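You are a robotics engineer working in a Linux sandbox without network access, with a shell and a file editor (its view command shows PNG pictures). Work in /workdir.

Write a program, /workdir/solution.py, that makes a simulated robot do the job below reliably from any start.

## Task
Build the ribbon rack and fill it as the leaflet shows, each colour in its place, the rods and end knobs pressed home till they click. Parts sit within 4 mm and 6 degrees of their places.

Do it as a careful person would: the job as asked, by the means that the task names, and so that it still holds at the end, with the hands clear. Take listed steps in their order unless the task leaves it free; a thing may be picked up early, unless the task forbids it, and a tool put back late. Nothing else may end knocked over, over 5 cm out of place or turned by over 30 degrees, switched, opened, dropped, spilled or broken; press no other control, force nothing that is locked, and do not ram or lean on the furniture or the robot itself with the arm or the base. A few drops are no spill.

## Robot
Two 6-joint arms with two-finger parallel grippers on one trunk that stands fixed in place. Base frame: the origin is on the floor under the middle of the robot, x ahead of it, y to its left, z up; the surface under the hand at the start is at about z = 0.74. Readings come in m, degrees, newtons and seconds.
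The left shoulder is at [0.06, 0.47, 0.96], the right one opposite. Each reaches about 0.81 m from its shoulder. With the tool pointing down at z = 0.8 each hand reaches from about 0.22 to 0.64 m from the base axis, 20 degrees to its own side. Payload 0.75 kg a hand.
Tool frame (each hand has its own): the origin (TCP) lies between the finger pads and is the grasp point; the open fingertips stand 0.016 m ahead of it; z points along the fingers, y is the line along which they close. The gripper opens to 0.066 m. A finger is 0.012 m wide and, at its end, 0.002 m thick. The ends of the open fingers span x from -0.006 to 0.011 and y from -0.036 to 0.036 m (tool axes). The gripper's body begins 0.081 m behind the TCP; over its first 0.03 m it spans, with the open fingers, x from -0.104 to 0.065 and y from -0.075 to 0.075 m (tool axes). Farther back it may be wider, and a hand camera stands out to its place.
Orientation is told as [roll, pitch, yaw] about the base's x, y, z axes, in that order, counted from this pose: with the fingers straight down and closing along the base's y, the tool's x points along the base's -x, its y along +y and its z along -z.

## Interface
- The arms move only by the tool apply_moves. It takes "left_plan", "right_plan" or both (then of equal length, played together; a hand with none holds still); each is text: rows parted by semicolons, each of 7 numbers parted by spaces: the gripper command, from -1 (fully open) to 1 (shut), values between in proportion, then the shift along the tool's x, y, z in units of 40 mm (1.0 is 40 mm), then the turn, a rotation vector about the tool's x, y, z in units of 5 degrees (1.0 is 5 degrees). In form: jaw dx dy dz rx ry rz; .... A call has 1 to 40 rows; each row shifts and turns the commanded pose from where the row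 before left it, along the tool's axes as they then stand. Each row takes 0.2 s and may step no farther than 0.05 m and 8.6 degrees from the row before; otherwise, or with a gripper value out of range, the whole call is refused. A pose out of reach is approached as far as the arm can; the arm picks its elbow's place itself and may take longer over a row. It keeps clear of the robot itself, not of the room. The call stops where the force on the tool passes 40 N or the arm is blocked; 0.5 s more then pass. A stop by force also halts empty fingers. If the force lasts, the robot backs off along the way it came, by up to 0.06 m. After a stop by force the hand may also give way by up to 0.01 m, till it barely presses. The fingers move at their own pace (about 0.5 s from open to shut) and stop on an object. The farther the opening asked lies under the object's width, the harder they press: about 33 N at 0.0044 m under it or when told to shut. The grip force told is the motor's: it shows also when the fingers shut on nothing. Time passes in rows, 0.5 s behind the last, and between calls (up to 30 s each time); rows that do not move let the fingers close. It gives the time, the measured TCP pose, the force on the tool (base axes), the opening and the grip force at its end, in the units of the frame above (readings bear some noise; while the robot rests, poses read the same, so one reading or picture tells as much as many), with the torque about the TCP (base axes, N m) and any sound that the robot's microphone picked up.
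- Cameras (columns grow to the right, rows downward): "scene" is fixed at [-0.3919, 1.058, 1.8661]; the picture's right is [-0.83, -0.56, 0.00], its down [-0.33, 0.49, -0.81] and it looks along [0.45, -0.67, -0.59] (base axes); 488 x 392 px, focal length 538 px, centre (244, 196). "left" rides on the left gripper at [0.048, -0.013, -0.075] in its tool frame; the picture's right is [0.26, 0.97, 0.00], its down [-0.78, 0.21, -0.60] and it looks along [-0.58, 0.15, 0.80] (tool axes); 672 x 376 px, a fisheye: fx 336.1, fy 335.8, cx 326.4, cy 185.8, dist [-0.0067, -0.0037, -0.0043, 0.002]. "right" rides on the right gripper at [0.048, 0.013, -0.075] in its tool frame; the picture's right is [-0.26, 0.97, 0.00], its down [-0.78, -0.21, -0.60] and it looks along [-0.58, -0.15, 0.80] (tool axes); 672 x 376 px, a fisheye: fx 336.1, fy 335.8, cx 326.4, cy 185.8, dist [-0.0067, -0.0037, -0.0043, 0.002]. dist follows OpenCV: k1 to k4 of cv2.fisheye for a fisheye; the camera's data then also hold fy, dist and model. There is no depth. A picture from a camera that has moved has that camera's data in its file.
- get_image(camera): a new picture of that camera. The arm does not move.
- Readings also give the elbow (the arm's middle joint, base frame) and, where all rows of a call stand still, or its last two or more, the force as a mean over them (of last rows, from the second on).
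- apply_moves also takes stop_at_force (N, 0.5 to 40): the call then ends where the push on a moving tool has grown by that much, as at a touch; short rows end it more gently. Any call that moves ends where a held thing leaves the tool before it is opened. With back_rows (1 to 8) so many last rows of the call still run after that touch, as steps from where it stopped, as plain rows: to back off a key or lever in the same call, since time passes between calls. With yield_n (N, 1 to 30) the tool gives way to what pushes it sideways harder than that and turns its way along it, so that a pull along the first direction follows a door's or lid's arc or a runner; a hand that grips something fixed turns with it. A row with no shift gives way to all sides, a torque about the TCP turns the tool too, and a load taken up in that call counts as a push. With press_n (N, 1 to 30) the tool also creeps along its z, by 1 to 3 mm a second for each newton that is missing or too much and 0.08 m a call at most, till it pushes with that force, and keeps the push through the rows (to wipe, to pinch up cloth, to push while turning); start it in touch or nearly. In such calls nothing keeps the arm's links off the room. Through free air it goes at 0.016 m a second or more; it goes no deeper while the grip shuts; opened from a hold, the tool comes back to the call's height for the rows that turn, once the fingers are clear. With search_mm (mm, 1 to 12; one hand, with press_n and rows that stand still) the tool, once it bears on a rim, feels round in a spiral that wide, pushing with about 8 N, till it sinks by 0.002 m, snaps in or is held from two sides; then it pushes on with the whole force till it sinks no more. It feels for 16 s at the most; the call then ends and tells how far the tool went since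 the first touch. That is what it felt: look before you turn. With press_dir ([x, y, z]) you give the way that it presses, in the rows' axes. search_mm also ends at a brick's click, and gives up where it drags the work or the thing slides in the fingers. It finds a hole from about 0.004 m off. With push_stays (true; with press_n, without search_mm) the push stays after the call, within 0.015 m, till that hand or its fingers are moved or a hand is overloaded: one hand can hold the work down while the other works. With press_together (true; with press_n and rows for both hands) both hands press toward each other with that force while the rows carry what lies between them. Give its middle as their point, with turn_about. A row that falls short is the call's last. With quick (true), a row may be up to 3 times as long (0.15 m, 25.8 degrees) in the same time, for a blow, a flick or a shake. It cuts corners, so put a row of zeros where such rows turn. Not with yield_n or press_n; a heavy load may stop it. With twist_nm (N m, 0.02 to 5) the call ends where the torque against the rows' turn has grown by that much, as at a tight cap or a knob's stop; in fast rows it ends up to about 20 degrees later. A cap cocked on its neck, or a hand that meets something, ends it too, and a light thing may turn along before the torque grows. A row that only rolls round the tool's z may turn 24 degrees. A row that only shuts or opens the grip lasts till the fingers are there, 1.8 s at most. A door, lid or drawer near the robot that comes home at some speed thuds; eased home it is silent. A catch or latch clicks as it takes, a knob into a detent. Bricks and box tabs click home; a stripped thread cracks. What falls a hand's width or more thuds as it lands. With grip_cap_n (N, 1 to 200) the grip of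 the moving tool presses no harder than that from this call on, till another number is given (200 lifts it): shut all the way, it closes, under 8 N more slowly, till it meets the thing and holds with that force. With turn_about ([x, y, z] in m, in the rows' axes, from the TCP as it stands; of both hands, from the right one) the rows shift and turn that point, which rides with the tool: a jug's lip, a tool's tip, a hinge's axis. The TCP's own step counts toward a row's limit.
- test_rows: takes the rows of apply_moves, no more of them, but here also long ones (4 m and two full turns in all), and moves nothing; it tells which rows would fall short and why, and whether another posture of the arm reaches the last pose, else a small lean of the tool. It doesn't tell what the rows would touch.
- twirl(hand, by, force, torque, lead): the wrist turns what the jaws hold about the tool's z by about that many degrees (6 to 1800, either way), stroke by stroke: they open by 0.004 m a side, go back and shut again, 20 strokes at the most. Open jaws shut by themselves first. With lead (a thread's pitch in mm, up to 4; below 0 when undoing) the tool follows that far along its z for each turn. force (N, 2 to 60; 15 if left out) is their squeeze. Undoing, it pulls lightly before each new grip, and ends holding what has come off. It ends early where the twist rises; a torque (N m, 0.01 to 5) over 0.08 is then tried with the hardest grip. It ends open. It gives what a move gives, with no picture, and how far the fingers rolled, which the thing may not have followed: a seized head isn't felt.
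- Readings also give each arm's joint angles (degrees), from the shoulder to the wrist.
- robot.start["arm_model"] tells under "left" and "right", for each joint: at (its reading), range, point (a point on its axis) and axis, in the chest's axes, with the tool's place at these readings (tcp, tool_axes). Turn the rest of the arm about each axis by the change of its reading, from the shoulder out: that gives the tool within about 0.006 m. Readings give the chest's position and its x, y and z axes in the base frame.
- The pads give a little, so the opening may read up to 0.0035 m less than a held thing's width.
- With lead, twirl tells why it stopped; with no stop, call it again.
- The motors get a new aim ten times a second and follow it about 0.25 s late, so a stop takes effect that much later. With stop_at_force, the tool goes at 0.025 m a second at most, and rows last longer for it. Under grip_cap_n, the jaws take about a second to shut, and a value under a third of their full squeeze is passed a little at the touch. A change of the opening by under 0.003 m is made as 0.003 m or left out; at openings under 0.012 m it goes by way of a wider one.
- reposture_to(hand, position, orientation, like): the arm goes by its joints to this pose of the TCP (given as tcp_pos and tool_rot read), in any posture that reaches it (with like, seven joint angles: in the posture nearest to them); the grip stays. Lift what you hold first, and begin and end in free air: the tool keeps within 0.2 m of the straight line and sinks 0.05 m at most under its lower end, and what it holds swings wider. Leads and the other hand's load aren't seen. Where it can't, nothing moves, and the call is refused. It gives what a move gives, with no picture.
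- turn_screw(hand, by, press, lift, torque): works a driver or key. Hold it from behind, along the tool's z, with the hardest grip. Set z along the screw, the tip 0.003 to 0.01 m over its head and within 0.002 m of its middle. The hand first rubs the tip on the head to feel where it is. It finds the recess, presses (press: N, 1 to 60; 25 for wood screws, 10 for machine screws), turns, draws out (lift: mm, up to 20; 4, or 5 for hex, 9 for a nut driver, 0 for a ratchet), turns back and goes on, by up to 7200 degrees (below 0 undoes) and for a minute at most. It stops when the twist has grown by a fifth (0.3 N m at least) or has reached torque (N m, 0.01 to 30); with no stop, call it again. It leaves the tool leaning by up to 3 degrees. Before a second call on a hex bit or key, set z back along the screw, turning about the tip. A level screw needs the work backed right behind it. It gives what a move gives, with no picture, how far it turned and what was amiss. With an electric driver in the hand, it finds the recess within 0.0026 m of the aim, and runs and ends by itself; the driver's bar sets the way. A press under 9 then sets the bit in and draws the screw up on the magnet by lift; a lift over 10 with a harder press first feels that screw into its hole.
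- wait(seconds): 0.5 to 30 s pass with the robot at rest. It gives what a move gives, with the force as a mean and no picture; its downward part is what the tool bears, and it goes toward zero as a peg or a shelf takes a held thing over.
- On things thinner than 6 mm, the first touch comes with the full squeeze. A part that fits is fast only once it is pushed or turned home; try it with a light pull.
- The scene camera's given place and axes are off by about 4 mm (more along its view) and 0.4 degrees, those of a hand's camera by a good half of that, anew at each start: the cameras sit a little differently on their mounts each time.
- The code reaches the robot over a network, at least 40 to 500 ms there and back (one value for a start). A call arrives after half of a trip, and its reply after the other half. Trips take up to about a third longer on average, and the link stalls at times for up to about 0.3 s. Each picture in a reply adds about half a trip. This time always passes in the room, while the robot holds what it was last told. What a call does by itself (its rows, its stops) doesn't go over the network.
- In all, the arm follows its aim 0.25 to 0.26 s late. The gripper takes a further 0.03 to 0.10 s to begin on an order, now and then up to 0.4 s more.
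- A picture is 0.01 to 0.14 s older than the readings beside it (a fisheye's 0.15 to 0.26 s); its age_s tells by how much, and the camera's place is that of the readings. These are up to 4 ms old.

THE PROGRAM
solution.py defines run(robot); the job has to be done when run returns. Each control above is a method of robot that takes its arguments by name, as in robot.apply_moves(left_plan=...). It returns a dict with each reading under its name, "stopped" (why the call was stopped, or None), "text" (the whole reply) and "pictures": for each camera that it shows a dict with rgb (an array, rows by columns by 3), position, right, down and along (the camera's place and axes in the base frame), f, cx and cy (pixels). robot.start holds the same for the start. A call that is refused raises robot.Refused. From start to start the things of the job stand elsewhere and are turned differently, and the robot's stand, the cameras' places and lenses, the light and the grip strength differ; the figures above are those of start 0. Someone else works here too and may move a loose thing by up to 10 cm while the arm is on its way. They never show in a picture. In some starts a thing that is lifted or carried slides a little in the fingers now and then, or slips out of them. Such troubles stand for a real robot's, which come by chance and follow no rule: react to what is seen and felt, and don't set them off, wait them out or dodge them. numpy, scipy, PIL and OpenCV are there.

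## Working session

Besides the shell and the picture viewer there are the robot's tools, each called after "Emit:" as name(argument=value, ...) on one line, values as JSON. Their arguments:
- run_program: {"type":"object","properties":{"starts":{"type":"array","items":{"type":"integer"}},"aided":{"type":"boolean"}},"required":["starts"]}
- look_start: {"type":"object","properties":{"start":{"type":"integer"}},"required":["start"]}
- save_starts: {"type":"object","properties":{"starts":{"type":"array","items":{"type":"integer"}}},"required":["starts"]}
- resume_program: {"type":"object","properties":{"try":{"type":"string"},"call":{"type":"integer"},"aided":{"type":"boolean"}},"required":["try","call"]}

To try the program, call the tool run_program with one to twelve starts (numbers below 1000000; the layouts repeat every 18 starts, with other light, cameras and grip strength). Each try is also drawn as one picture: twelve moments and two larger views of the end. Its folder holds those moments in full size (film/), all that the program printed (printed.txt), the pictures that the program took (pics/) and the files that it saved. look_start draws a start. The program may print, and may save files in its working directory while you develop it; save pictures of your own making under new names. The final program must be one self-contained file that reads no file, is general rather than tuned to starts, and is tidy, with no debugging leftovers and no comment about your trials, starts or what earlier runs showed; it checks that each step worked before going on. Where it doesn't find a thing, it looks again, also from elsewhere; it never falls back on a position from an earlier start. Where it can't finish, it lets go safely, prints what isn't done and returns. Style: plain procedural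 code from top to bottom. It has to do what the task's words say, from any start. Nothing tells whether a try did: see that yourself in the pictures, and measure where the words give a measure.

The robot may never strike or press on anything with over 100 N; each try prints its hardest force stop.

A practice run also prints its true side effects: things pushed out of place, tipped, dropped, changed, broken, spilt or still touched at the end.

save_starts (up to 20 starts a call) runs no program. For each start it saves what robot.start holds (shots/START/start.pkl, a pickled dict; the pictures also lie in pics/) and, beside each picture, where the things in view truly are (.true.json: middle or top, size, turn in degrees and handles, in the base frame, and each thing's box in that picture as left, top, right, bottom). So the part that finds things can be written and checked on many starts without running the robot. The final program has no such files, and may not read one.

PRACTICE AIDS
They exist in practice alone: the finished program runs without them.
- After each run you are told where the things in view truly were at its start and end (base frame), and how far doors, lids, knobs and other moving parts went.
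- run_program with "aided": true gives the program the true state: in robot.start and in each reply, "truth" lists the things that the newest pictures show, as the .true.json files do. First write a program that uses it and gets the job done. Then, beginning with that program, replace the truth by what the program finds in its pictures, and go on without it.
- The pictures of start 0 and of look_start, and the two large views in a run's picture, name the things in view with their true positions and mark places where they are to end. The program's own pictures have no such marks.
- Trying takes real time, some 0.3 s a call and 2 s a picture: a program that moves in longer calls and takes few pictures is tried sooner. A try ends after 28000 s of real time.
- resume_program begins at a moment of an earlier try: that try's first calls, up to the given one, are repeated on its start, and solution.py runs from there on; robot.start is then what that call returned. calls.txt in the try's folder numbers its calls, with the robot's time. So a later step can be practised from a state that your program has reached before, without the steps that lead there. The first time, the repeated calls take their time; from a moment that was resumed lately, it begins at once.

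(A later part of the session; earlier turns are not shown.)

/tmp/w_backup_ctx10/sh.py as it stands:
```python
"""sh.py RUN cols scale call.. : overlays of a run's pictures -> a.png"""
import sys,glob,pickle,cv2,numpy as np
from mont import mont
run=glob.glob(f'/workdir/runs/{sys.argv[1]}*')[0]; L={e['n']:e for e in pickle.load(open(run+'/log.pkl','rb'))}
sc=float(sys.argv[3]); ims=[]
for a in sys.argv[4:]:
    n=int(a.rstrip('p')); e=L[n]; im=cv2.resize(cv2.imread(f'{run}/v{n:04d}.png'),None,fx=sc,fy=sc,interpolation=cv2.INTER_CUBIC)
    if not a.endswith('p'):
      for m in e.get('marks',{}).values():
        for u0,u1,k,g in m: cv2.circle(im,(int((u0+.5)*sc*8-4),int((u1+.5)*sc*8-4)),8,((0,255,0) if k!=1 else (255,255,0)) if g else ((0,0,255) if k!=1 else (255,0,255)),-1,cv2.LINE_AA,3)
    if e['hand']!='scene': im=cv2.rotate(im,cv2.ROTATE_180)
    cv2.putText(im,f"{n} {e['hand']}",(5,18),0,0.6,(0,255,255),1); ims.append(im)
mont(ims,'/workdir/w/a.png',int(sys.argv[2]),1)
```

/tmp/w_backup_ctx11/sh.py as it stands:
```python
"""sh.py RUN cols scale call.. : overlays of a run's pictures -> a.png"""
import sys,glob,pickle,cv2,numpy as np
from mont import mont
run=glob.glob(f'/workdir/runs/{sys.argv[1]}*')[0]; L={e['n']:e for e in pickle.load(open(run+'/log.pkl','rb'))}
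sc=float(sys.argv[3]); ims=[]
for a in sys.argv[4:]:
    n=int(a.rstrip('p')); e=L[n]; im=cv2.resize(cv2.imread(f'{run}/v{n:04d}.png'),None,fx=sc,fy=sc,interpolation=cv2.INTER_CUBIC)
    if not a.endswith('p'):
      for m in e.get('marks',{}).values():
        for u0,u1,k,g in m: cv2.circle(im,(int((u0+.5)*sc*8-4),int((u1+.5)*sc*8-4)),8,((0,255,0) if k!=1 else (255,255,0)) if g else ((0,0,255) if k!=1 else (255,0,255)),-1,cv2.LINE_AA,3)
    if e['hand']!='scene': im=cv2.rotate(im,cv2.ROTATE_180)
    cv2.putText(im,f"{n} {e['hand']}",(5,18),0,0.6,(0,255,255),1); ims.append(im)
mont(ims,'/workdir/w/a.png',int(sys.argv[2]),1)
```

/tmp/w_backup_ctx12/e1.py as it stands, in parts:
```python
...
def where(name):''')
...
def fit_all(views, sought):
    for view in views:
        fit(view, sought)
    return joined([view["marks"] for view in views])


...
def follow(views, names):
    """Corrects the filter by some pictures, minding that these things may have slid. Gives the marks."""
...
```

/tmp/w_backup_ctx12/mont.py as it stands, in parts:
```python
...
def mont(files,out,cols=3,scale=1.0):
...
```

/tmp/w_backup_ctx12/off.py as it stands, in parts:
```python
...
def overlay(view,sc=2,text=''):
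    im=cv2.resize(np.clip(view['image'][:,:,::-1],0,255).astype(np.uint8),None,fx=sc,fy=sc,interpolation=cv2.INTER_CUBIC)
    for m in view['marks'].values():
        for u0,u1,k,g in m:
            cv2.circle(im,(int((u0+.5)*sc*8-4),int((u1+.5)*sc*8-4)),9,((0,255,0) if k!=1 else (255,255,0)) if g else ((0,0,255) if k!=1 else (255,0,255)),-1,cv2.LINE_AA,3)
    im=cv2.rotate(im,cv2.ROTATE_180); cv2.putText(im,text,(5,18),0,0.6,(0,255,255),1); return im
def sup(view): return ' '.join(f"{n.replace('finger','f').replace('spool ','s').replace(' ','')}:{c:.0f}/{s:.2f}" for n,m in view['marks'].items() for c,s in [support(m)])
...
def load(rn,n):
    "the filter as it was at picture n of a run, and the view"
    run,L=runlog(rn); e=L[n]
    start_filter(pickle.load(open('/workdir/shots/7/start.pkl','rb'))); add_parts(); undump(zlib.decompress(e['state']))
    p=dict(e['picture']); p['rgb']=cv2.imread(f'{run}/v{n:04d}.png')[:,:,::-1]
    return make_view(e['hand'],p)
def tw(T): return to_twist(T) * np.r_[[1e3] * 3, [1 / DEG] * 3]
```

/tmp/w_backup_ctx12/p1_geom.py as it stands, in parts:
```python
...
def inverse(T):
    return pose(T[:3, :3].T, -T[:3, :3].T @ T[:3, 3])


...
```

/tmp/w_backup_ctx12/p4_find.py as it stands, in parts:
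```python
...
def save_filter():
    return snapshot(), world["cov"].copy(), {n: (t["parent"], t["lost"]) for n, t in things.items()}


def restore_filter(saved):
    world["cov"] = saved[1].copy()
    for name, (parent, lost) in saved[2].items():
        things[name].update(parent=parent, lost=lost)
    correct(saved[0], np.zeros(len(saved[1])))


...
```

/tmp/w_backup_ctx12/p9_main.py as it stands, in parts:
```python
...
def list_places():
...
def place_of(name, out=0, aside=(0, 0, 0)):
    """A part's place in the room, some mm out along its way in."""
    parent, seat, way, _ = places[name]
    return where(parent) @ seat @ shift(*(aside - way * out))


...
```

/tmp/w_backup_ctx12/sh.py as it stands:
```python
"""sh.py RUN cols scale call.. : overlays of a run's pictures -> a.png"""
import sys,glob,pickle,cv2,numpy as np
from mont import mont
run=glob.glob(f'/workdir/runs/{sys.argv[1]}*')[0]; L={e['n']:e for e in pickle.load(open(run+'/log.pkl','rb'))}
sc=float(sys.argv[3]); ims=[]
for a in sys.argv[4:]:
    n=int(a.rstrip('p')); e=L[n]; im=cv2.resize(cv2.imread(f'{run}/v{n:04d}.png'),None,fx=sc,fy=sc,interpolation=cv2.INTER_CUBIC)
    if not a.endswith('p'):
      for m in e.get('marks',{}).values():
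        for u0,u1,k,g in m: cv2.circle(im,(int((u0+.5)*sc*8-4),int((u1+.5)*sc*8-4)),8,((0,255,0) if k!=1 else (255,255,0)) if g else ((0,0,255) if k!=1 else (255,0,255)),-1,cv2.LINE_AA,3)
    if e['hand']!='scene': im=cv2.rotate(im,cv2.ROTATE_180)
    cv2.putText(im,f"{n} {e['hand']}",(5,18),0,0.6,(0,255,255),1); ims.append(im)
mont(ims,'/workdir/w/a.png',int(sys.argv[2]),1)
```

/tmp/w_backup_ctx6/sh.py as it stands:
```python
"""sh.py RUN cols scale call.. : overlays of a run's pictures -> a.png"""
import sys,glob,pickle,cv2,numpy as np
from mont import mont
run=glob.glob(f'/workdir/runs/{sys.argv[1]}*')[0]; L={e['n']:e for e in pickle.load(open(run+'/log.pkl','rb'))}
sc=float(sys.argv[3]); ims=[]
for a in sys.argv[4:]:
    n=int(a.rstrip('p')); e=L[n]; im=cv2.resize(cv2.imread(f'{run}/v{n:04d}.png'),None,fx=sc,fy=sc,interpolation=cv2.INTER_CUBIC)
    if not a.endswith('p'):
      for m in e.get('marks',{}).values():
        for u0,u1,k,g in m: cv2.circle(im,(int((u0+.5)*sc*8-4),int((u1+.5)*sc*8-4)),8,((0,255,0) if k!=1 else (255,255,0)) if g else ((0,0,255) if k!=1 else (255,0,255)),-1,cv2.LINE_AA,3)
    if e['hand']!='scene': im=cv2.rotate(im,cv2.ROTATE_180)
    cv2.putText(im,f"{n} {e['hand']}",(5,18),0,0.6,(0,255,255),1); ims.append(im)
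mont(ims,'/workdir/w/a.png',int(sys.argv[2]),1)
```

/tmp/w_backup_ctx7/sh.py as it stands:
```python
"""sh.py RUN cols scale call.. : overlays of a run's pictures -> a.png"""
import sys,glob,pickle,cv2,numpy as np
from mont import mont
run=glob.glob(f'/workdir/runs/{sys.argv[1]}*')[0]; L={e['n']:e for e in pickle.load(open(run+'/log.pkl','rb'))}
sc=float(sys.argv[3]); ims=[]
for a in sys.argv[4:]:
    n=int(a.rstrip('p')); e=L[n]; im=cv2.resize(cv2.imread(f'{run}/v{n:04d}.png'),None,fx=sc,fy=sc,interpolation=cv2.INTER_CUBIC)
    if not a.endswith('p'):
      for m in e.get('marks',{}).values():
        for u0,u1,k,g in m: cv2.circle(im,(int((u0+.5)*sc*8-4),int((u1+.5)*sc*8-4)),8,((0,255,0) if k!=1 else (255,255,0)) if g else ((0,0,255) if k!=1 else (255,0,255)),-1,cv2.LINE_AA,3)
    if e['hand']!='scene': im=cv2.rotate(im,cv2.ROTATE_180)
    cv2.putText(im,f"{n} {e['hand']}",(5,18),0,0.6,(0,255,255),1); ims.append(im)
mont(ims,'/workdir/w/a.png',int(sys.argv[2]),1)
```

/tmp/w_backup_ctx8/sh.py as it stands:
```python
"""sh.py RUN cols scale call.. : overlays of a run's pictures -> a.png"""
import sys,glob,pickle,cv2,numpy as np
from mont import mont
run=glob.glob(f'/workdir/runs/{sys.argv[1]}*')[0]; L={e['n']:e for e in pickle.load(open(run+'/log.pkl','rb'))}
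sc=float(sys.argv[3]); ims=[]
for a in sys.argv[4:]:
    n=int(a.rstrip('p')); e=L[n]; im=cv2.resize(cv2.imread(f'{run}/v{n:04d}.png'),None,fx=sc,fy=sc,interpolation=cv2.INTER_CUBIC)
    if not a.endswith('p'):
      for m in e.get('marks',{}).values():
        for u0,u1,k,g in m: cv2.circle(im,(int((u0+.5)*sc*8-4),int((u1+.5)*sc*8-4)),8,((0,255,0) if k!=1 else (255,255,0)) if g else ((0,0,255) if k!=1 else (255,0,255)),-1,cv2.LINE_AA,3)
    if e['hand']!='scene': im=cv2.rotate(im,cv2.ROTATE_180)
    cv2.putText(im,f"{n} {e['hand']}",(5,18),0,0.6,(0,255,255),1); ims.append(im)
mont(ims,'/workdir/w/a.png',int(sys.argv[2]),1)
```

View /workdir/w/a.png

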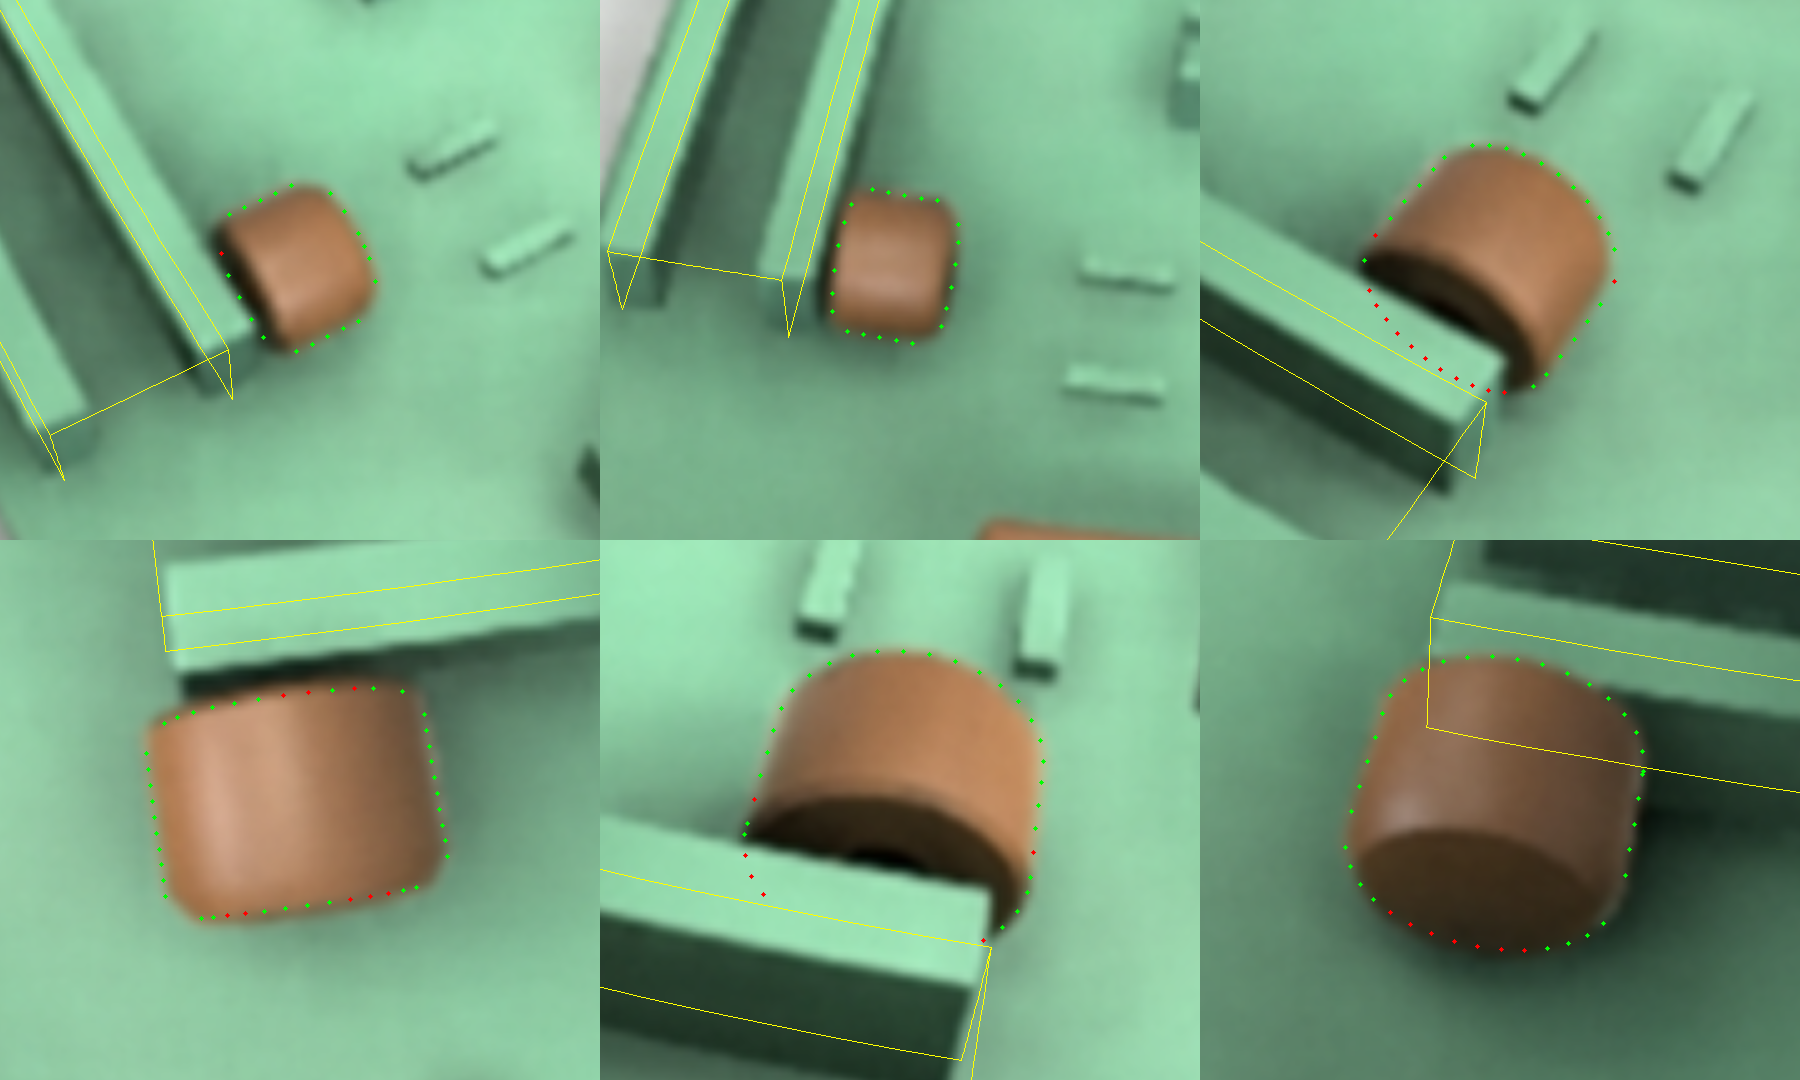

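```bash
cd /workdir/w; awk '/done knob 3/{f=1} f' ../runs/033_start311/log.txt | sed -E 's/ (mat|tray|rod[0-9]|s[0-9]+|knob[123]):[0-9]+\/[0-9.]+//g; s/ err \[[^]]*\]//' | cut -c1-170 | head -75
```

```text
== done knob 3 call 624
step left bar merit 0.54 G [  -0.  -62.    6. -110. -110.  -30.] q [ 26.  16. 136.  47.  35.  57.]
  #625 l t1318 n26 at [292. 296. 842.] F [4.7, -1.3, -2.3] gap 31.0 g 0.1
  #626 l see bar:50/0.00
TROUBLE bar the bar is not where it was
  #627 l t1324 n14 at [ 300.  360. 1029.] F [0.9, -0.3, -2.3] gap 31.0 g 0.0
  #628 r t1327 n9 at [ 300. -359. 1031.] F [4.8, 2.6, 1.7] gap 35.9 g 0.0
  #629 r t1329 n5 at [ 289. -164. 1011.] F [-3.5, -5.7, -1.7] gap 66.0 g 0.1
  #630 r see base:84/0.92 up:45/0.96
  #631 r t1333 n5 at [263. -87. 970.] F [-2.2, -5.9, -2.0] gap 66.0 g 0.0
  #632 r see base:99/1.00 bar:49/0.02 up:55/0.98
  #633 l t1336 n4 at [204. 317. 990.] F [4.3, -2.1, 1.7] gap 66.0 g 0.0
  #634 l see base:56/0.98 bar:54/0.61 up:66/0.95
  #634 l see try bar 9 [424.  83. 771.  -3.   3.  83.] base:38/1.00 bar:54/0.74 up:66/0.95
  #635 l t1342 n8 at [408. 138. 869.] F [-4.2, 4.2, 1.1] gap 66.0 g 0.1
  #636 l see base:105/0.94 bar:36/0.83 up:92/0.93
  #636 l see try bar 9 [610. -82. 773.   0.   0.  60.] base:135/0.98 up:92/0.93
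  #637 l t1348 n4 at [366. 144. 909.] F [5.7, -5.6, -2.3] gap 66.0 g 0.0
  #638 l see base:135/1.00 bar:34/0.84 up:116/0.93
  #638 l see try bar 9 [559. 189. 747. -91.  52.  91.] base:135/1.00 up:116/0.92
  #639 l t1353 n6 at [186. 228. 949.] F [2.6, -3.6, -0.2] gap 66.0 g 0.1
  #640 l see base:49/0.98
  #640 l see try bar 9 [289. 200. 777.   6. -15.  -7.] base:49/0.98 bar:82/0.91
  #641 l t1359 n10 at [279. 256. 872.] F [-0.5, -1.2, 2.8] gap 66.0 g 0.2
  #642 l see base:111/0.94 bar:87/0.79 up:70/0.96
  #642 l see try bar 9 [338. 103. 775.   0.   2.  82.] base:78/0.99 bar:92/0.75 up:70/0.96
step right bar merit 0.17 G [   0.  -55.    8. -121.  121.   13.] q [ 72.  61.  47. -11.  46. -10.]
  #643 l t1368 n8 at [ 299.  360. 1027.] F [1.5, -0.7, -3.7] gap 66.0 g 0.0
  #644 r t1371 n10 at [275. 123. 832.] F [0.8, 3.1, 2.6] gap 30.8 g 0.1
  #645 r see base:33/1.00 bar:90/0.73 up:17/1.00
  #646 r t1375 n3 at [286. 138. 795.] F [-2.6, -7.1, 0.6] gap 30.8 g 0.0
  #647 r see base:29/1.00 bar:103/0.71
  #648 r t1378 n3 at [293. 148. 772.] F [-3.9, -12.2, 1.9] gap 30.8 g 0.1
  #649 r t1380 n0 at [294. 150. 773.] err  F [-1.1, -2.5, 1.1] gap 12.8 g 32.2
  #650 r t1383 n4 at [293. 149. 811.] F [-0.4, -2.3, -2.5] gap 12.8 g 31.5
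== held bar call 650
  #651 r t1388 n18 at [ 301. -361. 1029.] F [3.7, 3.4, 0.5] gap 12.8 g 32.2
  #652 l t1392 n11 at [300. 133. 897.] F [-3.0, 3.3, 1.3] gap 66.0 g 0.0
  #653 l see f-1:77/0.77 base:156/0.97 bar:8/0.00 up:93/0.96
  #654 r t1397 n13 at [273. -89. 846.] F [1.1, 1.1, 2.4] gap 12.8 g 32.5
  #655 l see f-1:77/0.83 base:148/0.97 bar:53/0.70 up:94/0.95
  #656 r see base:109/1.00 bar:61/0.59 up:36/0.94
  #657 r t1409 n2 at [272. -92. 833.] F [-3.2, -5.0, -0.1] gap 12.8 g 32.1
  #658 l see f-1:77/0.84 base:147/0.96 bar:57/0.72 up:94/0.94
  #659 r see base:119/0.95 bar:65/0.58 up:34/0.97
   lined up bar [-0.4 -0.9  0. ] [ 0.1 -0.6  1.8  1.4  0.3  0.1] hold [ -54.1    0.2   30.4  124.5 -125.1   -5.7]
  #660 r t1421 n4 at [273. -91. 822.] F [-1.6, -5.3, 0.9] gap 12.8 g 32.1
  #661 l see f-1:77/0.84 base:146/0.99 bar:50/0.87 up:93/0.94
  #662 r see base:122/0.97 bar:63/0.52 up:27/0.96
   entered bar 4.5 3.2 [ 1.   1.2  8.8  1.5 -0.2 -0.1]
  #663 r t1426 n2 at [274. -91. 817.] F [-3.7, -6.5, 0.2] gap 12.8 g 32.0
  #664 l see base:148/0.92 bar:46/0.93 up:93/0.94
  #665 r see base:126/0.98 bar:72/0.60 up:25/0.96
   entered bar 8.5 12.1 [ 1.5 -5.  -0.1 -0.4  1.1 -0.4]
  #666 r t1431 n2 at [274. -85. 814.] F [-2.8, -4.9, 1.1] gap 12.8 g 31.7
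  #667 l see base:143/0.99 bar:47/0.91 up:94/0.96
  #668 r see base:116/0.97 bar:72/0.57 up:24/0.96
   seated bar [ 1.5  1.9 -3.5 -0.5  0.2 -0.1]
  #669 r t1435 n0 at [275. -84. 814.] err  F [-1.5, -3.2, 1.4] gap 23.8 g 0.1
  #670 r t1438 n4 at [274. -88. 862.] F [-0.1, -0.7, -3.3] gap 23.8 g 0.1
  #671 r see base:120/0.99 bar:99/0.54 up:41/0.93
   placed bar 99/0.54 [0. 0. 0. 0. 0. 0.] base [385.  -34.3 768.2   0.   -0.1  -6.3]
TROUBLE bar the bar is not seen in its place
  #672 l t1442 n11 at [ 300.  361. 1030.] F [4.2, -2.1, 1.0] gap 66.0 g 0.1
  #673 r t1446 n9 at [ 299. -360. 1031.] F [4.7, 2.6, 1.2] gap 23.8 g 0.0
  #674 r t1448 n6 at [ 293. -164. 1012.] F [-3.2, -4.4, -2.1] gap 66.0 g 0.0
  #675 r see base:82/1.00 bar:37/0.46 up:44/0.98
  #676 r t1452 n4 at [265. -86. 972.] F [-2.0, -5.1, -1.8] gap 66.0 g 0.1
  #677 r see base:88/0.97 bar:91/0.82 up:55/0.98
  #678 r t1455 n4 at [ 307. -138.  972.] F [4.4, 6.1, 0.2] gap 66.0 g 0.0
  #679 r see try base 1 [385. -35. 768.   0.  -0.  -6.] base:87/0.99 bar:57/0.46 up:65/0.98
  #680 l t1459 n7 at [ 335.  117. 1012.] F [-3.5, 5.0, -2.6] gap 66.0 g 0.1
  #681 l see try base 1 [385. -35. 768.   0.  -0.  -6.] base:109/0.99 bar:21/0.38 up:93/0.92
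  #682 r t1462 n4 at [ 282. -146.  948.] F [2.9, 5.9, 0.0] gap 66.0 g 0.0
  #683 r see base:134/0.92 bar:66/0.41 up:68/0.88
```

```bash
cd /workdir/w; python3 sh.py 033_start311 2 1.3 640 642 647 659 664 671 677p 683
```

```text
(no output)
```

View /workdir/w/a.png

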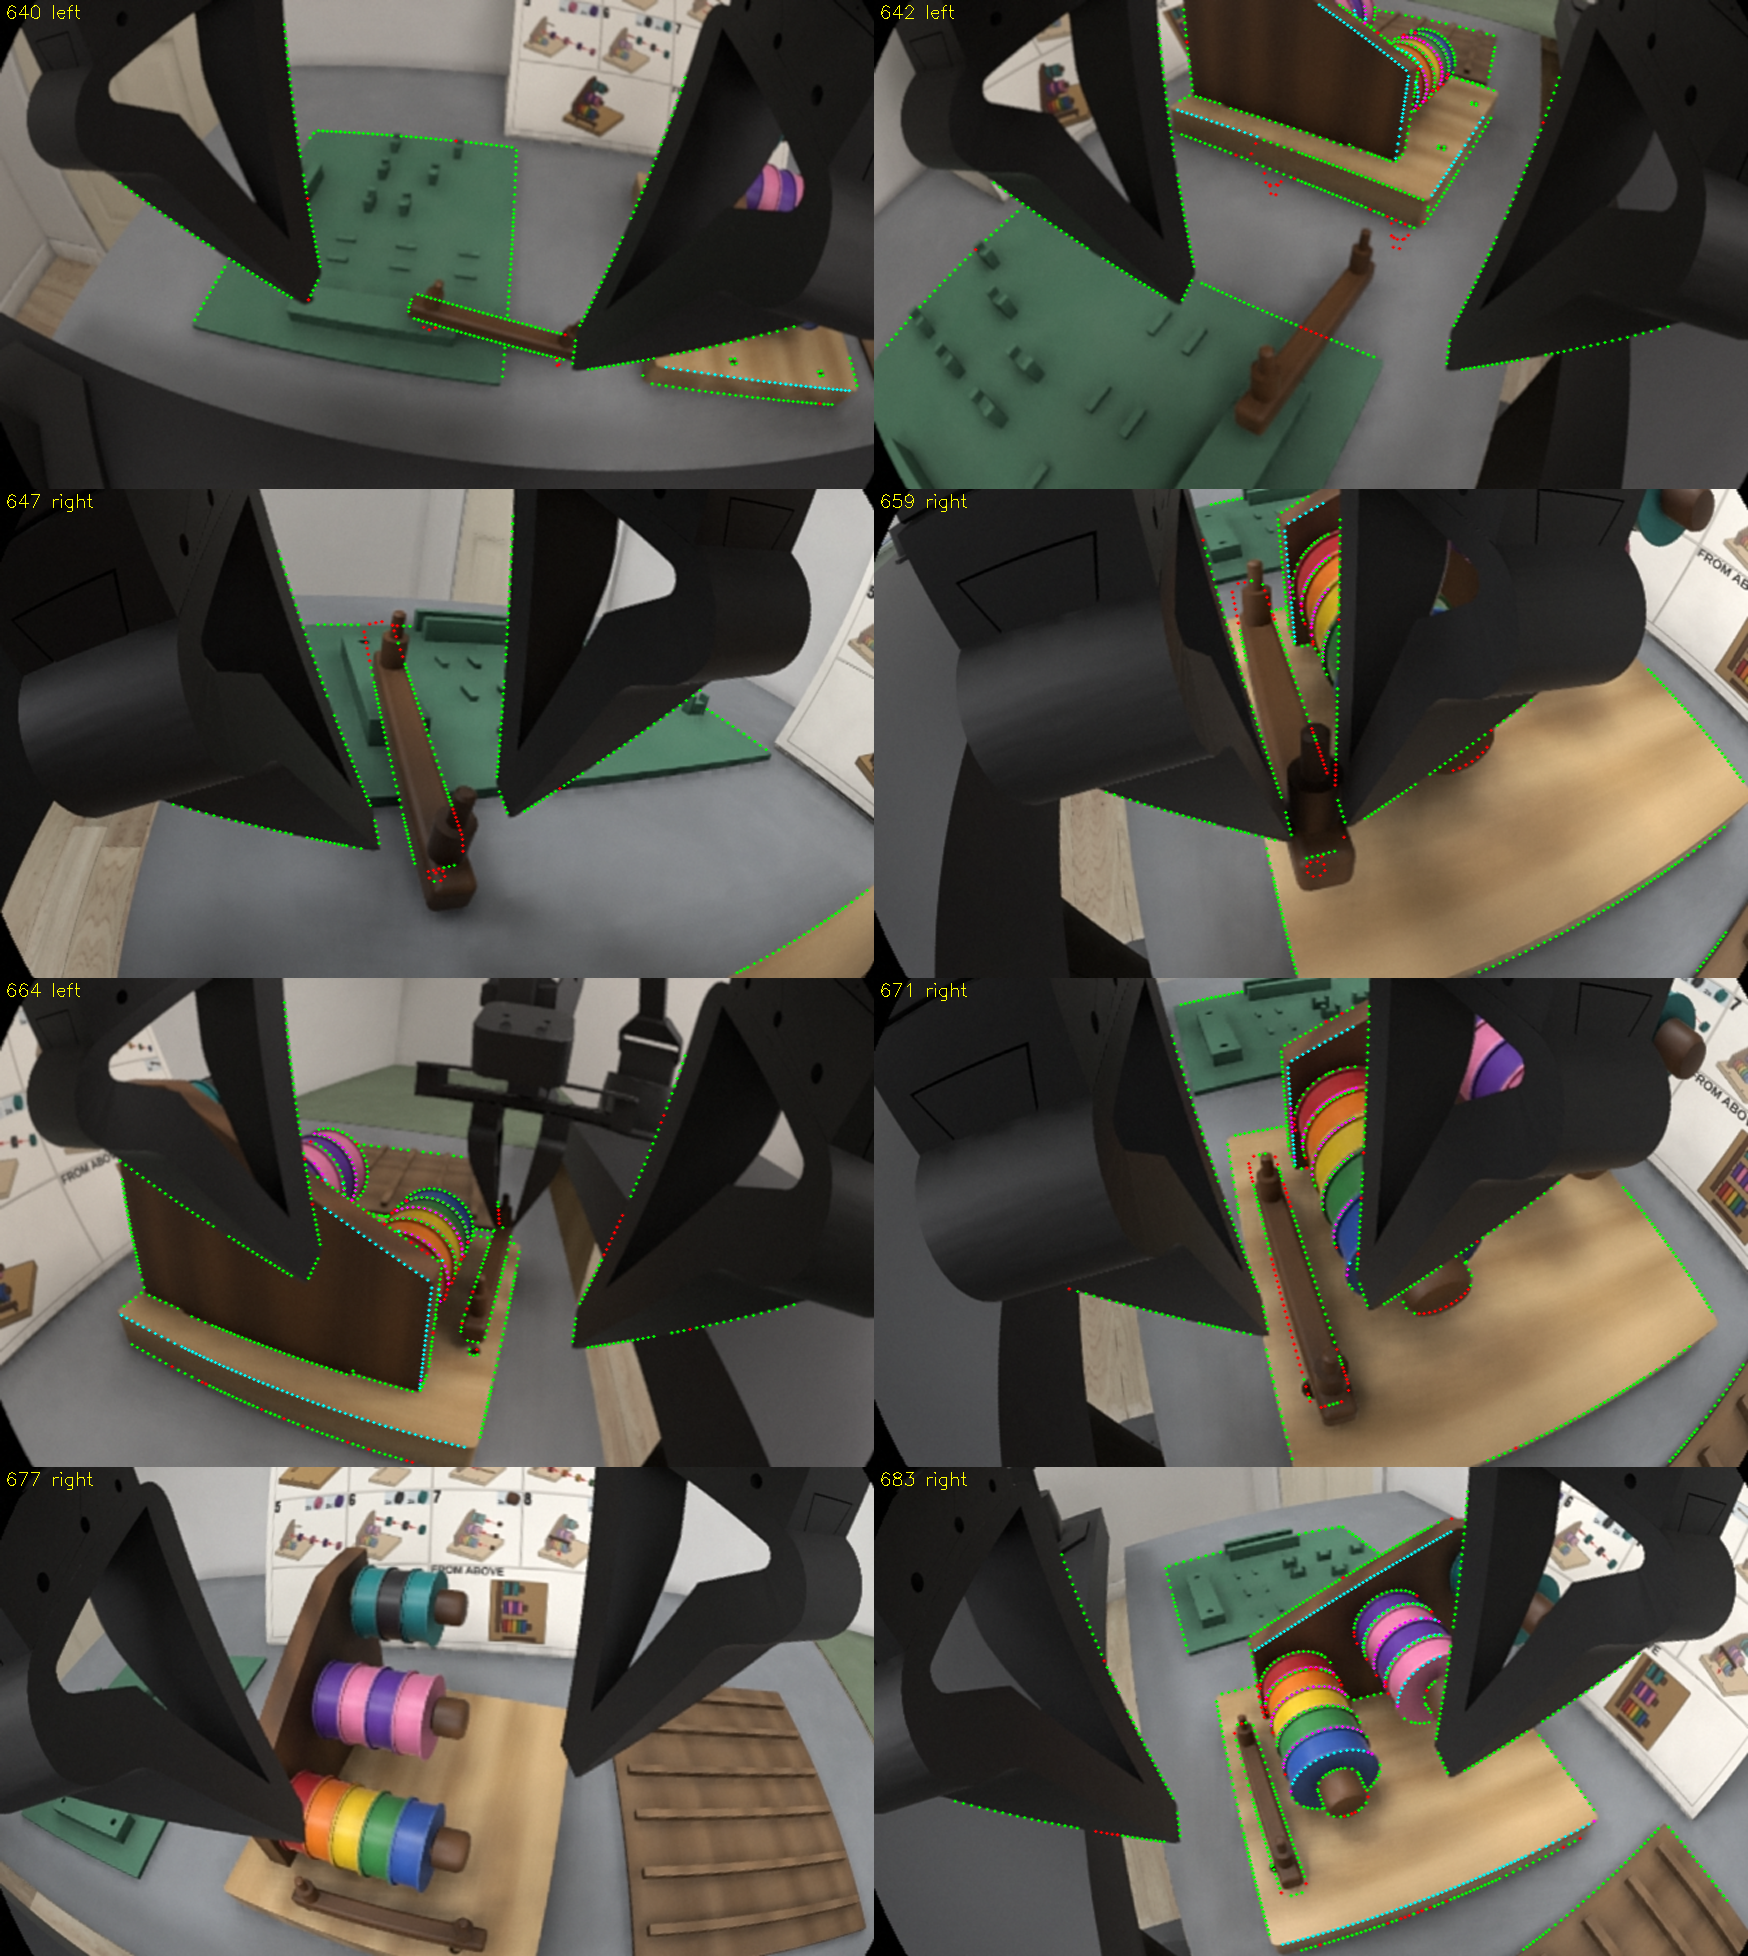

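```bash
cd /workdir/w; cat p7_grasp.py
```

```text
# ---------------------------------------------------------------- grasps
# A grasp is the tool's pose in a part's frame. A style is a grasp with the part's width there and a cost;
# it stands for all the grasps that the part's symmetries make of it.

ROLLS = [pose(turn(Y, angle)) for angle in range(0, 360, 10)]
RELEASE = 10 * MM      # by so much the fingers open to let go


def style(place, yaw, lean, depth, width, cost, side=np.eye(4), play=17, last=True):
    """place: the point between the pads, in mm; depth: how far that lies ahead of the TCP; last: the part may
    be put in its place by this grasp."""
    G = shift(*place) @ side @ tool_pose((0, 0, 0), yaw, lean) @ shift(-2.5, 0, -depth)
    return {"grasp": G, "width": width * MM, "opening": min(OPEN, (width + play) * MM), "cost": cost + depth / 80, "last": last}


def styles(name):
    """The ways to hold a part, those that put it in its place first, and its symmetries."""
    if name in SPOOLS:
        return ([style((0, 0, 0), 90, lean, depth, 55.4, abs(lean - 15) / 200)
                 for lean, depth in ((0, 1), (12, 1), (22, 1), (22, 6), (45, 11), (60, 11))],
                ROLLS + [R @ pose(turn(X, 180)) for R in ROLLS])
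    if name in KNOBS:
        both = [(-1, 20, 8), (-1, 20, 12), (-1, 35, 8), (-1, 35, 13), (-1, 50, 10), (-1, 50, 14)]
        return ([style((0, y, 0), yaw, lean, depth, 25.6, abs(lean - 35) / 300, last=yaw > 0)
                 for yaw, more in ((90, [(-3, 50, 12), (-2, 62, 13), (-2, 72, 12)]),
                                   (-90, [(-1, 0, 11), (4, 0, 13), (3, 10, 12), (3, 20, 12), (2, 62, 13), (2, 72, 12)]))
                 for y, lean, depth in both + more]
                + [style((0, 0, z), yaw, 0, 11, 17.8, 0.3, play=14, last=False) for yaw in (0, 180) for z in (0, 3)]), ROLLS
    if name in RODS:
        end = ROD_ENDS[RODS.index(name)]
        return ([style((0, -18, 0), 90, lean, depth, 11.4, abs(35 - lean) / 200) for lean, depth in ((20, 8), (35, 9), (50, 11))]
                + [style((0, -4, 0), -90, lean, depth, 21.4, 0, last=False) for lean, depth in ((0, 5), (15, 5), (30, 7), (15, 10))]
                + [style((0, -s, 0), yaw, lean, depth, 11.4, abs(30 - lean) / 200, last=False) for s in (37, end - 37)
                   for yaw in (90, -90) for lean, depth in ((0, 11), (20, 11), (35, 6))]), ROLLS
    if name == "upright":
        return [style((12, 0, 85), 0, lean, 3, 18.8, abs(lean - 25) / 200, play=26)
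                for lean in (0, 15, 25, 35, 45)], [np.eye(4)]
    return ([style((0, -56, 0), 90, lean, 8, 13.8, max(0, lean - 20) / 50) for lean in (0, 12, 24, 37)]
            + [style((0, y, 0), 90, lean, 8, 13.8, 0, last=False) for y, leans in
               ((-56, (-15, 50)), (0, (0, 20, 40)), (56, (-45, -30, -15, 0, 15, 30))) for lean in leans]
            + [style((0, y, 0), yaw, lean, depth, 13.8, depth / 20 - 0.5 + askew / 20, pose(turn(Y, 90 + askew)), play, False)
               for y in (-24, 24) for yaw in (90, -90) for lean in (-35, -20, 0, 20, 40)
               for depth, play, askew in ((11, 12, 0), (14.5, 9, 0), (14, 11, 18))]
            ), [np.eye(4), pose(turn(Z, 180))]


def merit(hand, T, points, around):
    """From below 0 (not possible) to 1: how well a tool pose, and the way to it along the fingers, suits a hand."""
    eased = ease(hand, T)
    if eased > 0:
        eased = min(eased, ease(hand, T @ shift(0, 0, -50)) + 5)
    if eased <= 0:
        return -1
    clear = min(clearance(apply(T @ shift(0, 0, -back), points), around, 0.012) + back * 0.1 * MM for back in (0, 20, 45))
    roots = clearance(apply(T, points[points[:, 2] < -0.03]), around)
    return min(eased / 30, 1) ** 0.5 * np.clip(min((clear - 0.5 * MM) / (4 * MM), (roots - 4 * MM) / (12 * MM)), -1, 1)


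def grasp_options(hand, name, poses, ways, play=OPEN):
    """For each of some styles, with the part at the first of some poses and the fingers open by no more than
    some play: its merit and its best grasp. The part passes through the other poses."""
    T, before = poses[0], {key: things[name][key] for key in ("parent", "pose")}
    things[name].update(parent=None, pose=T)
    around, beside = (obstacles(hand, family(OTHER[hand]) + but) for but in ([], [name]))
    things[name].update(before)
    options, symmetries = [], styles(name)[1]
    for way in ways:
        points, shut = (hand_points(hand, gap) for gap in (min(way["opening"], way["width"] + play), way["width"]))
        best = -1, way["grasp"]
        for G in sorted((S @ way["grasp"] for S in symmetries), key=lambda G: (T @ G)[2, 2]):
            most = np.exp(-way["cost"] - 0.4 * (1 + (T @ G)[2, 2]))
            if most > best[0] and (T @ G)[2, 2] < -0.2:
                worth = min(merit(hand, T @ G, points, around), clearance(apply(T @ G, shut), beside, 4 * MM) / (4 * MM) + 0.1)
                if most * worth > best[0]:
                    worth = min([worth] + [2 * merit(hand, P @ G, shut, beside) for P in poses[1:]])
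                    best = max(best, (most * worth, G), key=lambda option: option[0])
        options.append(dict(way, merit=best[0], grasp=best[1]))
    return options


def wrist_of(G):
    return G[:3, 3] - G[:3, 2] * HAND_LENGTH


def meeting(grasps):
    """The best pose in the air for a part that both hands hold by these grasps, and its merit."""
    across = unit(wrist_of(grasps["right"]) - wrist_of(grasps["left"]))
    normal = unit(np.cross(grasps["left"][:3, 2] + grasps["right"][:3, 2], across))
    own = np.column_stack([np.cross(across, normal), across, normal])
    level = np.column_stack([-Z, -Y, np.cross(Z, Y)])
    poses = [pose(turn(Y, -ahead) @ turn(Z, yaw) @ turn(X, bank) @ level @ own.T, [x, 0, 0.99])
             for x in (0.33, 0.39) for ahead in (0, 25) for yaw in (-30, 0, 30) for bank in (-15, 15)]
    merits = [min(ease(hand, T @ G @ shift(0, 0, -back)) for hand, G in grasps.items() for back in (0, 70)) for T in poses]
    return poses[int(np.argmax(merits))], max(merits) / 30


def plan_passing(name, giver, starts, ends, least):
    """The best way, if better than least, to pass a part from one of some grasps to one of some others."""
    taker, up, best = OTHER[giver], pose(None, 2 * Z), (least, None)
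    for a in sorted(starts, key=lambda way: -way["merit"]):
        around = hand_solids(giver, up @ a["grasp"], a["width"] + 0.008)
        for b in sorted(ends, key=lambda way: -way["merit"]):
            points = hand_points(taker, b["opening"])
            most = 0.6 * min(a["merit"], b["merit"]) + 0.05 * (a["merit"] + b["merit"])
            for G in (S @ b["grasp"] for S in styles(name)[1][::2 if name != "bar" else 1]):
                if (most <= best[0] or min(a["merit"], b["merit"]) <= 0 or G[:3, 2] @ a["grasp"][:3, 2] < -0.5
                        or np.linalg.norm(wrist_of(G) - wrist_of(a["grasp"])) < 0.19):
                    continue
                clear = clearance(apply(up @ G, points), around)
                bodies = clearance(apply(up @ G, points[points[:, 2] < -0.04]), around, 0.05)
                worth = most * min(1, clear / (5 * MM), (bodies - 0.01) / 0.03)
                if worth > best[0]:
                    T, room = meeting({giver: a["grasp"], taker: G})
                    if worth * min(room, 1) > best[0]:
                        best = worth * min(room, 1), [(giver, a, a["grasp"], None), (taker, dict(b, grasp=G), b["grasp"], T)]
    return best


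def plan_carry(name, goals, hands, start=None):
    """How to get a part, from where it is or from a start, to its goals in one of these hands: a list of steps,
    each a hand, a style with the grasp to take, the grasp as it is counted from then on, and the pose at which
    the part is passed over. Also gives whether these steps get that far; if not, they only change the hold."""
    ways, holder = styles(name)[0], things[name]["parent"] if start is None else None
    ends = {hand: grasp_options(hand, name, goals, [way for way in ways if way["last"]], RELEASE) for hand in hands}
    if holder in HANDS:
        gap = arms[holder]["gap"]
        held = {"grasp": on(name, holder), "width": gap, "opening": min(OPEN, gap + RELEASE), "cost": 0, "merit": 1}
        starts = {holder: [held], OTHER[holder]: []}
        direct = [(holder, held, grasp_options(holder, name, goals, [held])[0])] * (holder in hands)
    else:
        starts = {hand: grasp_options(hand, name, [where(name) if start is None else start], ways) for hand in HANDS}
        direct = [(hand, a, b) for hand in hands for a, b in zip(starts[hand], ends[hand])]
    best = max([(0.02, None)] + [(min(a["merit"], b["merit"]), [(hand, a, b["grasp"], None)]) for hand, a, b in direct],
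               key=lambda plan: plan[0])
    for taker in hands if best[0] < 0.3 else ():
        best = max(best, plan_passing(name, OTHER[taker], starts[OTHER[taker]], ends[taker], best[0]), key=lambda plan: plan[0])
    if best[1]:
        return best[1], True
    if holder in HANDS:
        best = plan_passing(name, holder, [held], [dict(way, merit=np.exp(-way["cost"])) for way in ways], 0.02)
    else:
        best = max([best] + [(a["merit"], [(hand, a, a["grasp"], None)]) for hand in HANDS for a in starts[hand]],
                   key=lambda plan: plan[0])
    return best[1] or [], False


def resting_poses(hand):
    """Free poses on the table at which a hand can leave what it holds, the best first."""
    name, around = held_by(hand), obstacles(hand, family(OTHER[hand]))
    G, points, own = on(name, hand), hand_points(hand, arms[hand]["gap"] + RELEASE), skin(things[name]["shape"])
    spots = [world["middle"] + [x, y, 0] for x in np.arange(-0.13, 0.14, 0.04) for y in np.arange(-0.52, 0.53, 0.04)]
    spots = [spot for spot in spots if clearance(spot[None] + Z * 4 * MM, around, 0.05, 0) > 0.035]
    options = []
    for rest, _ in rests(name):
        rest = min((rest @ S for S in styles(name)[1]), key=lambda T: (T @ G)[2, 2])
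        for yaw in range(0, 360, 45):
            poses = [pose(turn(Z, yaw), spot) @ rest for spot in spots]
            worths = [min(merit(hand, T @ G, points, around), clearance(apply(T, own), around, 0.03, 0) / 0.03) for T in poses]
            options.append((max(worths), poses[int(np.argmax(worths))]))
    return [T for worth, T in sorted(options, key=lambda option: -option[0]) if worth > 0.15]


def plan_brace(spot, other_tool):
    """The left tool's pose on the upright at which its shut fingertips bear on the back, at or near a spot.
    other_tool: where the right hand will be."""
    U, points = where("upright"), hand_points("left", 0)
    around = obstacles("left", family("right") + ["upright"])
    other = hand_solids("right", other_tool, arms["right"]["gap"])
    plate, roots, best = things["upright"]["shape"]["solids"][0], points[points[:, 2] < -0.03], (0, None)
    for lower in (0, 0.02, 0.04, 0.06):
        for yaw in range(-135, -29, 15):
            for lean in (45, 55, 65, 75):
                T = tool_pose((0, 0, 0), yaw, lean)
                turned = apply(T, points)
                tip = turned[np.argmin(turned[:, 1] + 9 * (points[:, 2] < 0.01))]
                T = moved(T, np.array([spot[0], UPRIGHT_HALF * MM, spot[2] - lower]) - tip)
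                most = np.exp(-abs(yaw + 90) / 300 - lower / 0.04)
                if most > best[0] and spot[2] - lower > 0.025:
                    worth = min(merit("left", U @ T, points, around), depths(plate, apply(T, roots)).min() / 0.02,
                                (clearance(apply(U @ T, roots), other, 0.06) - 0.01) / 0.03)
                    best = max(best, (most * worth, T), key=lambda option: option[0])
    if best[1] is None:
        raise Trouble("the left hand cannot get behind the upright")
    return best[1]
```

```bash
cd /workdir/w; cat > t54.py <<'E'
from off import *
rn,name=sys.argv[1:3]; ims=[]
for n in map(int,sys.argv[3:]):
    v=load(rn,n); list_places(); print(n,'before',tw(inverse(place_of(name))@where(name)).round(1))
    s=save_filter(); fit_all([v],[name,'base']); print(' first',tw(inverse(place_of(name))@where(name)).round(1),sup(v)); ims.append(overlay(v,3,str(n))[150:900,600:1500])
    restore_filter(s); follow([v],[name,'base']); print(' follow',tw(inverse(place_of(name))@where(name)).round(1),sup(v)); ims.append(overlay(v,3,str(n))[150:900,600:1500])
mont(ims,'a.png',2,1)
E
python3 t54.py 033_start301 'spool 8' 314 318
```

```text
314 before [ -0.7 -11.9   0.3   0.    0.1  -0.1]
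 first [  0.1 -11.8   0.9  -0.2   0.1   0. ] rightf-1:50/1.00 rightf1:63/0.44 tray:28/0.93 base:76/0.93 rod2:19/1.00 s1:48/0.88 s2:34/0.94 s3:37/0.78 s4:22/1.00 s8:33/0.61 s9:23/0.91 s11:8/1.00
 follow [-0.1  3.7  0.  -4.1 -0.   0.4] rightf-1:51/0.98 rightf1:66/0.42 tray:54/0.48 base:91/0.78 rod2:19/0.95 s1:48/0.88 s2:34/0.97 s3:37/0.78 s4:22/1.00 s8:32/0.75 s9:3/0.33 s11:8/0.12
318 before [ 0.   0.  -1.8  0.   0.   0. ]
 first [-0.   0.3 -1.8  0.4  0.  -0. ] rightf-1:77/1.00 rightf1:77/0.88 tray:85/0.99 base:111/0.99 rod2:32/1.00 s1:55/0.84 s2:21/1.00 s3:52/0.77 s4:16/1.00 s8:37/0.76 s9:37/0.89
 follow [-0.   0.3 -1.8  0.4  0.  -0. ] rightf-1:77/1.00 rightf1:77/0.88 tray:85/0.99 base:111/0.99 rod2:32/1.00 s1:55/0.84 s2:21/1.00 s3:52/0.77 s4:16/1.00 s8:37/0.76 s9:37/0.89
```

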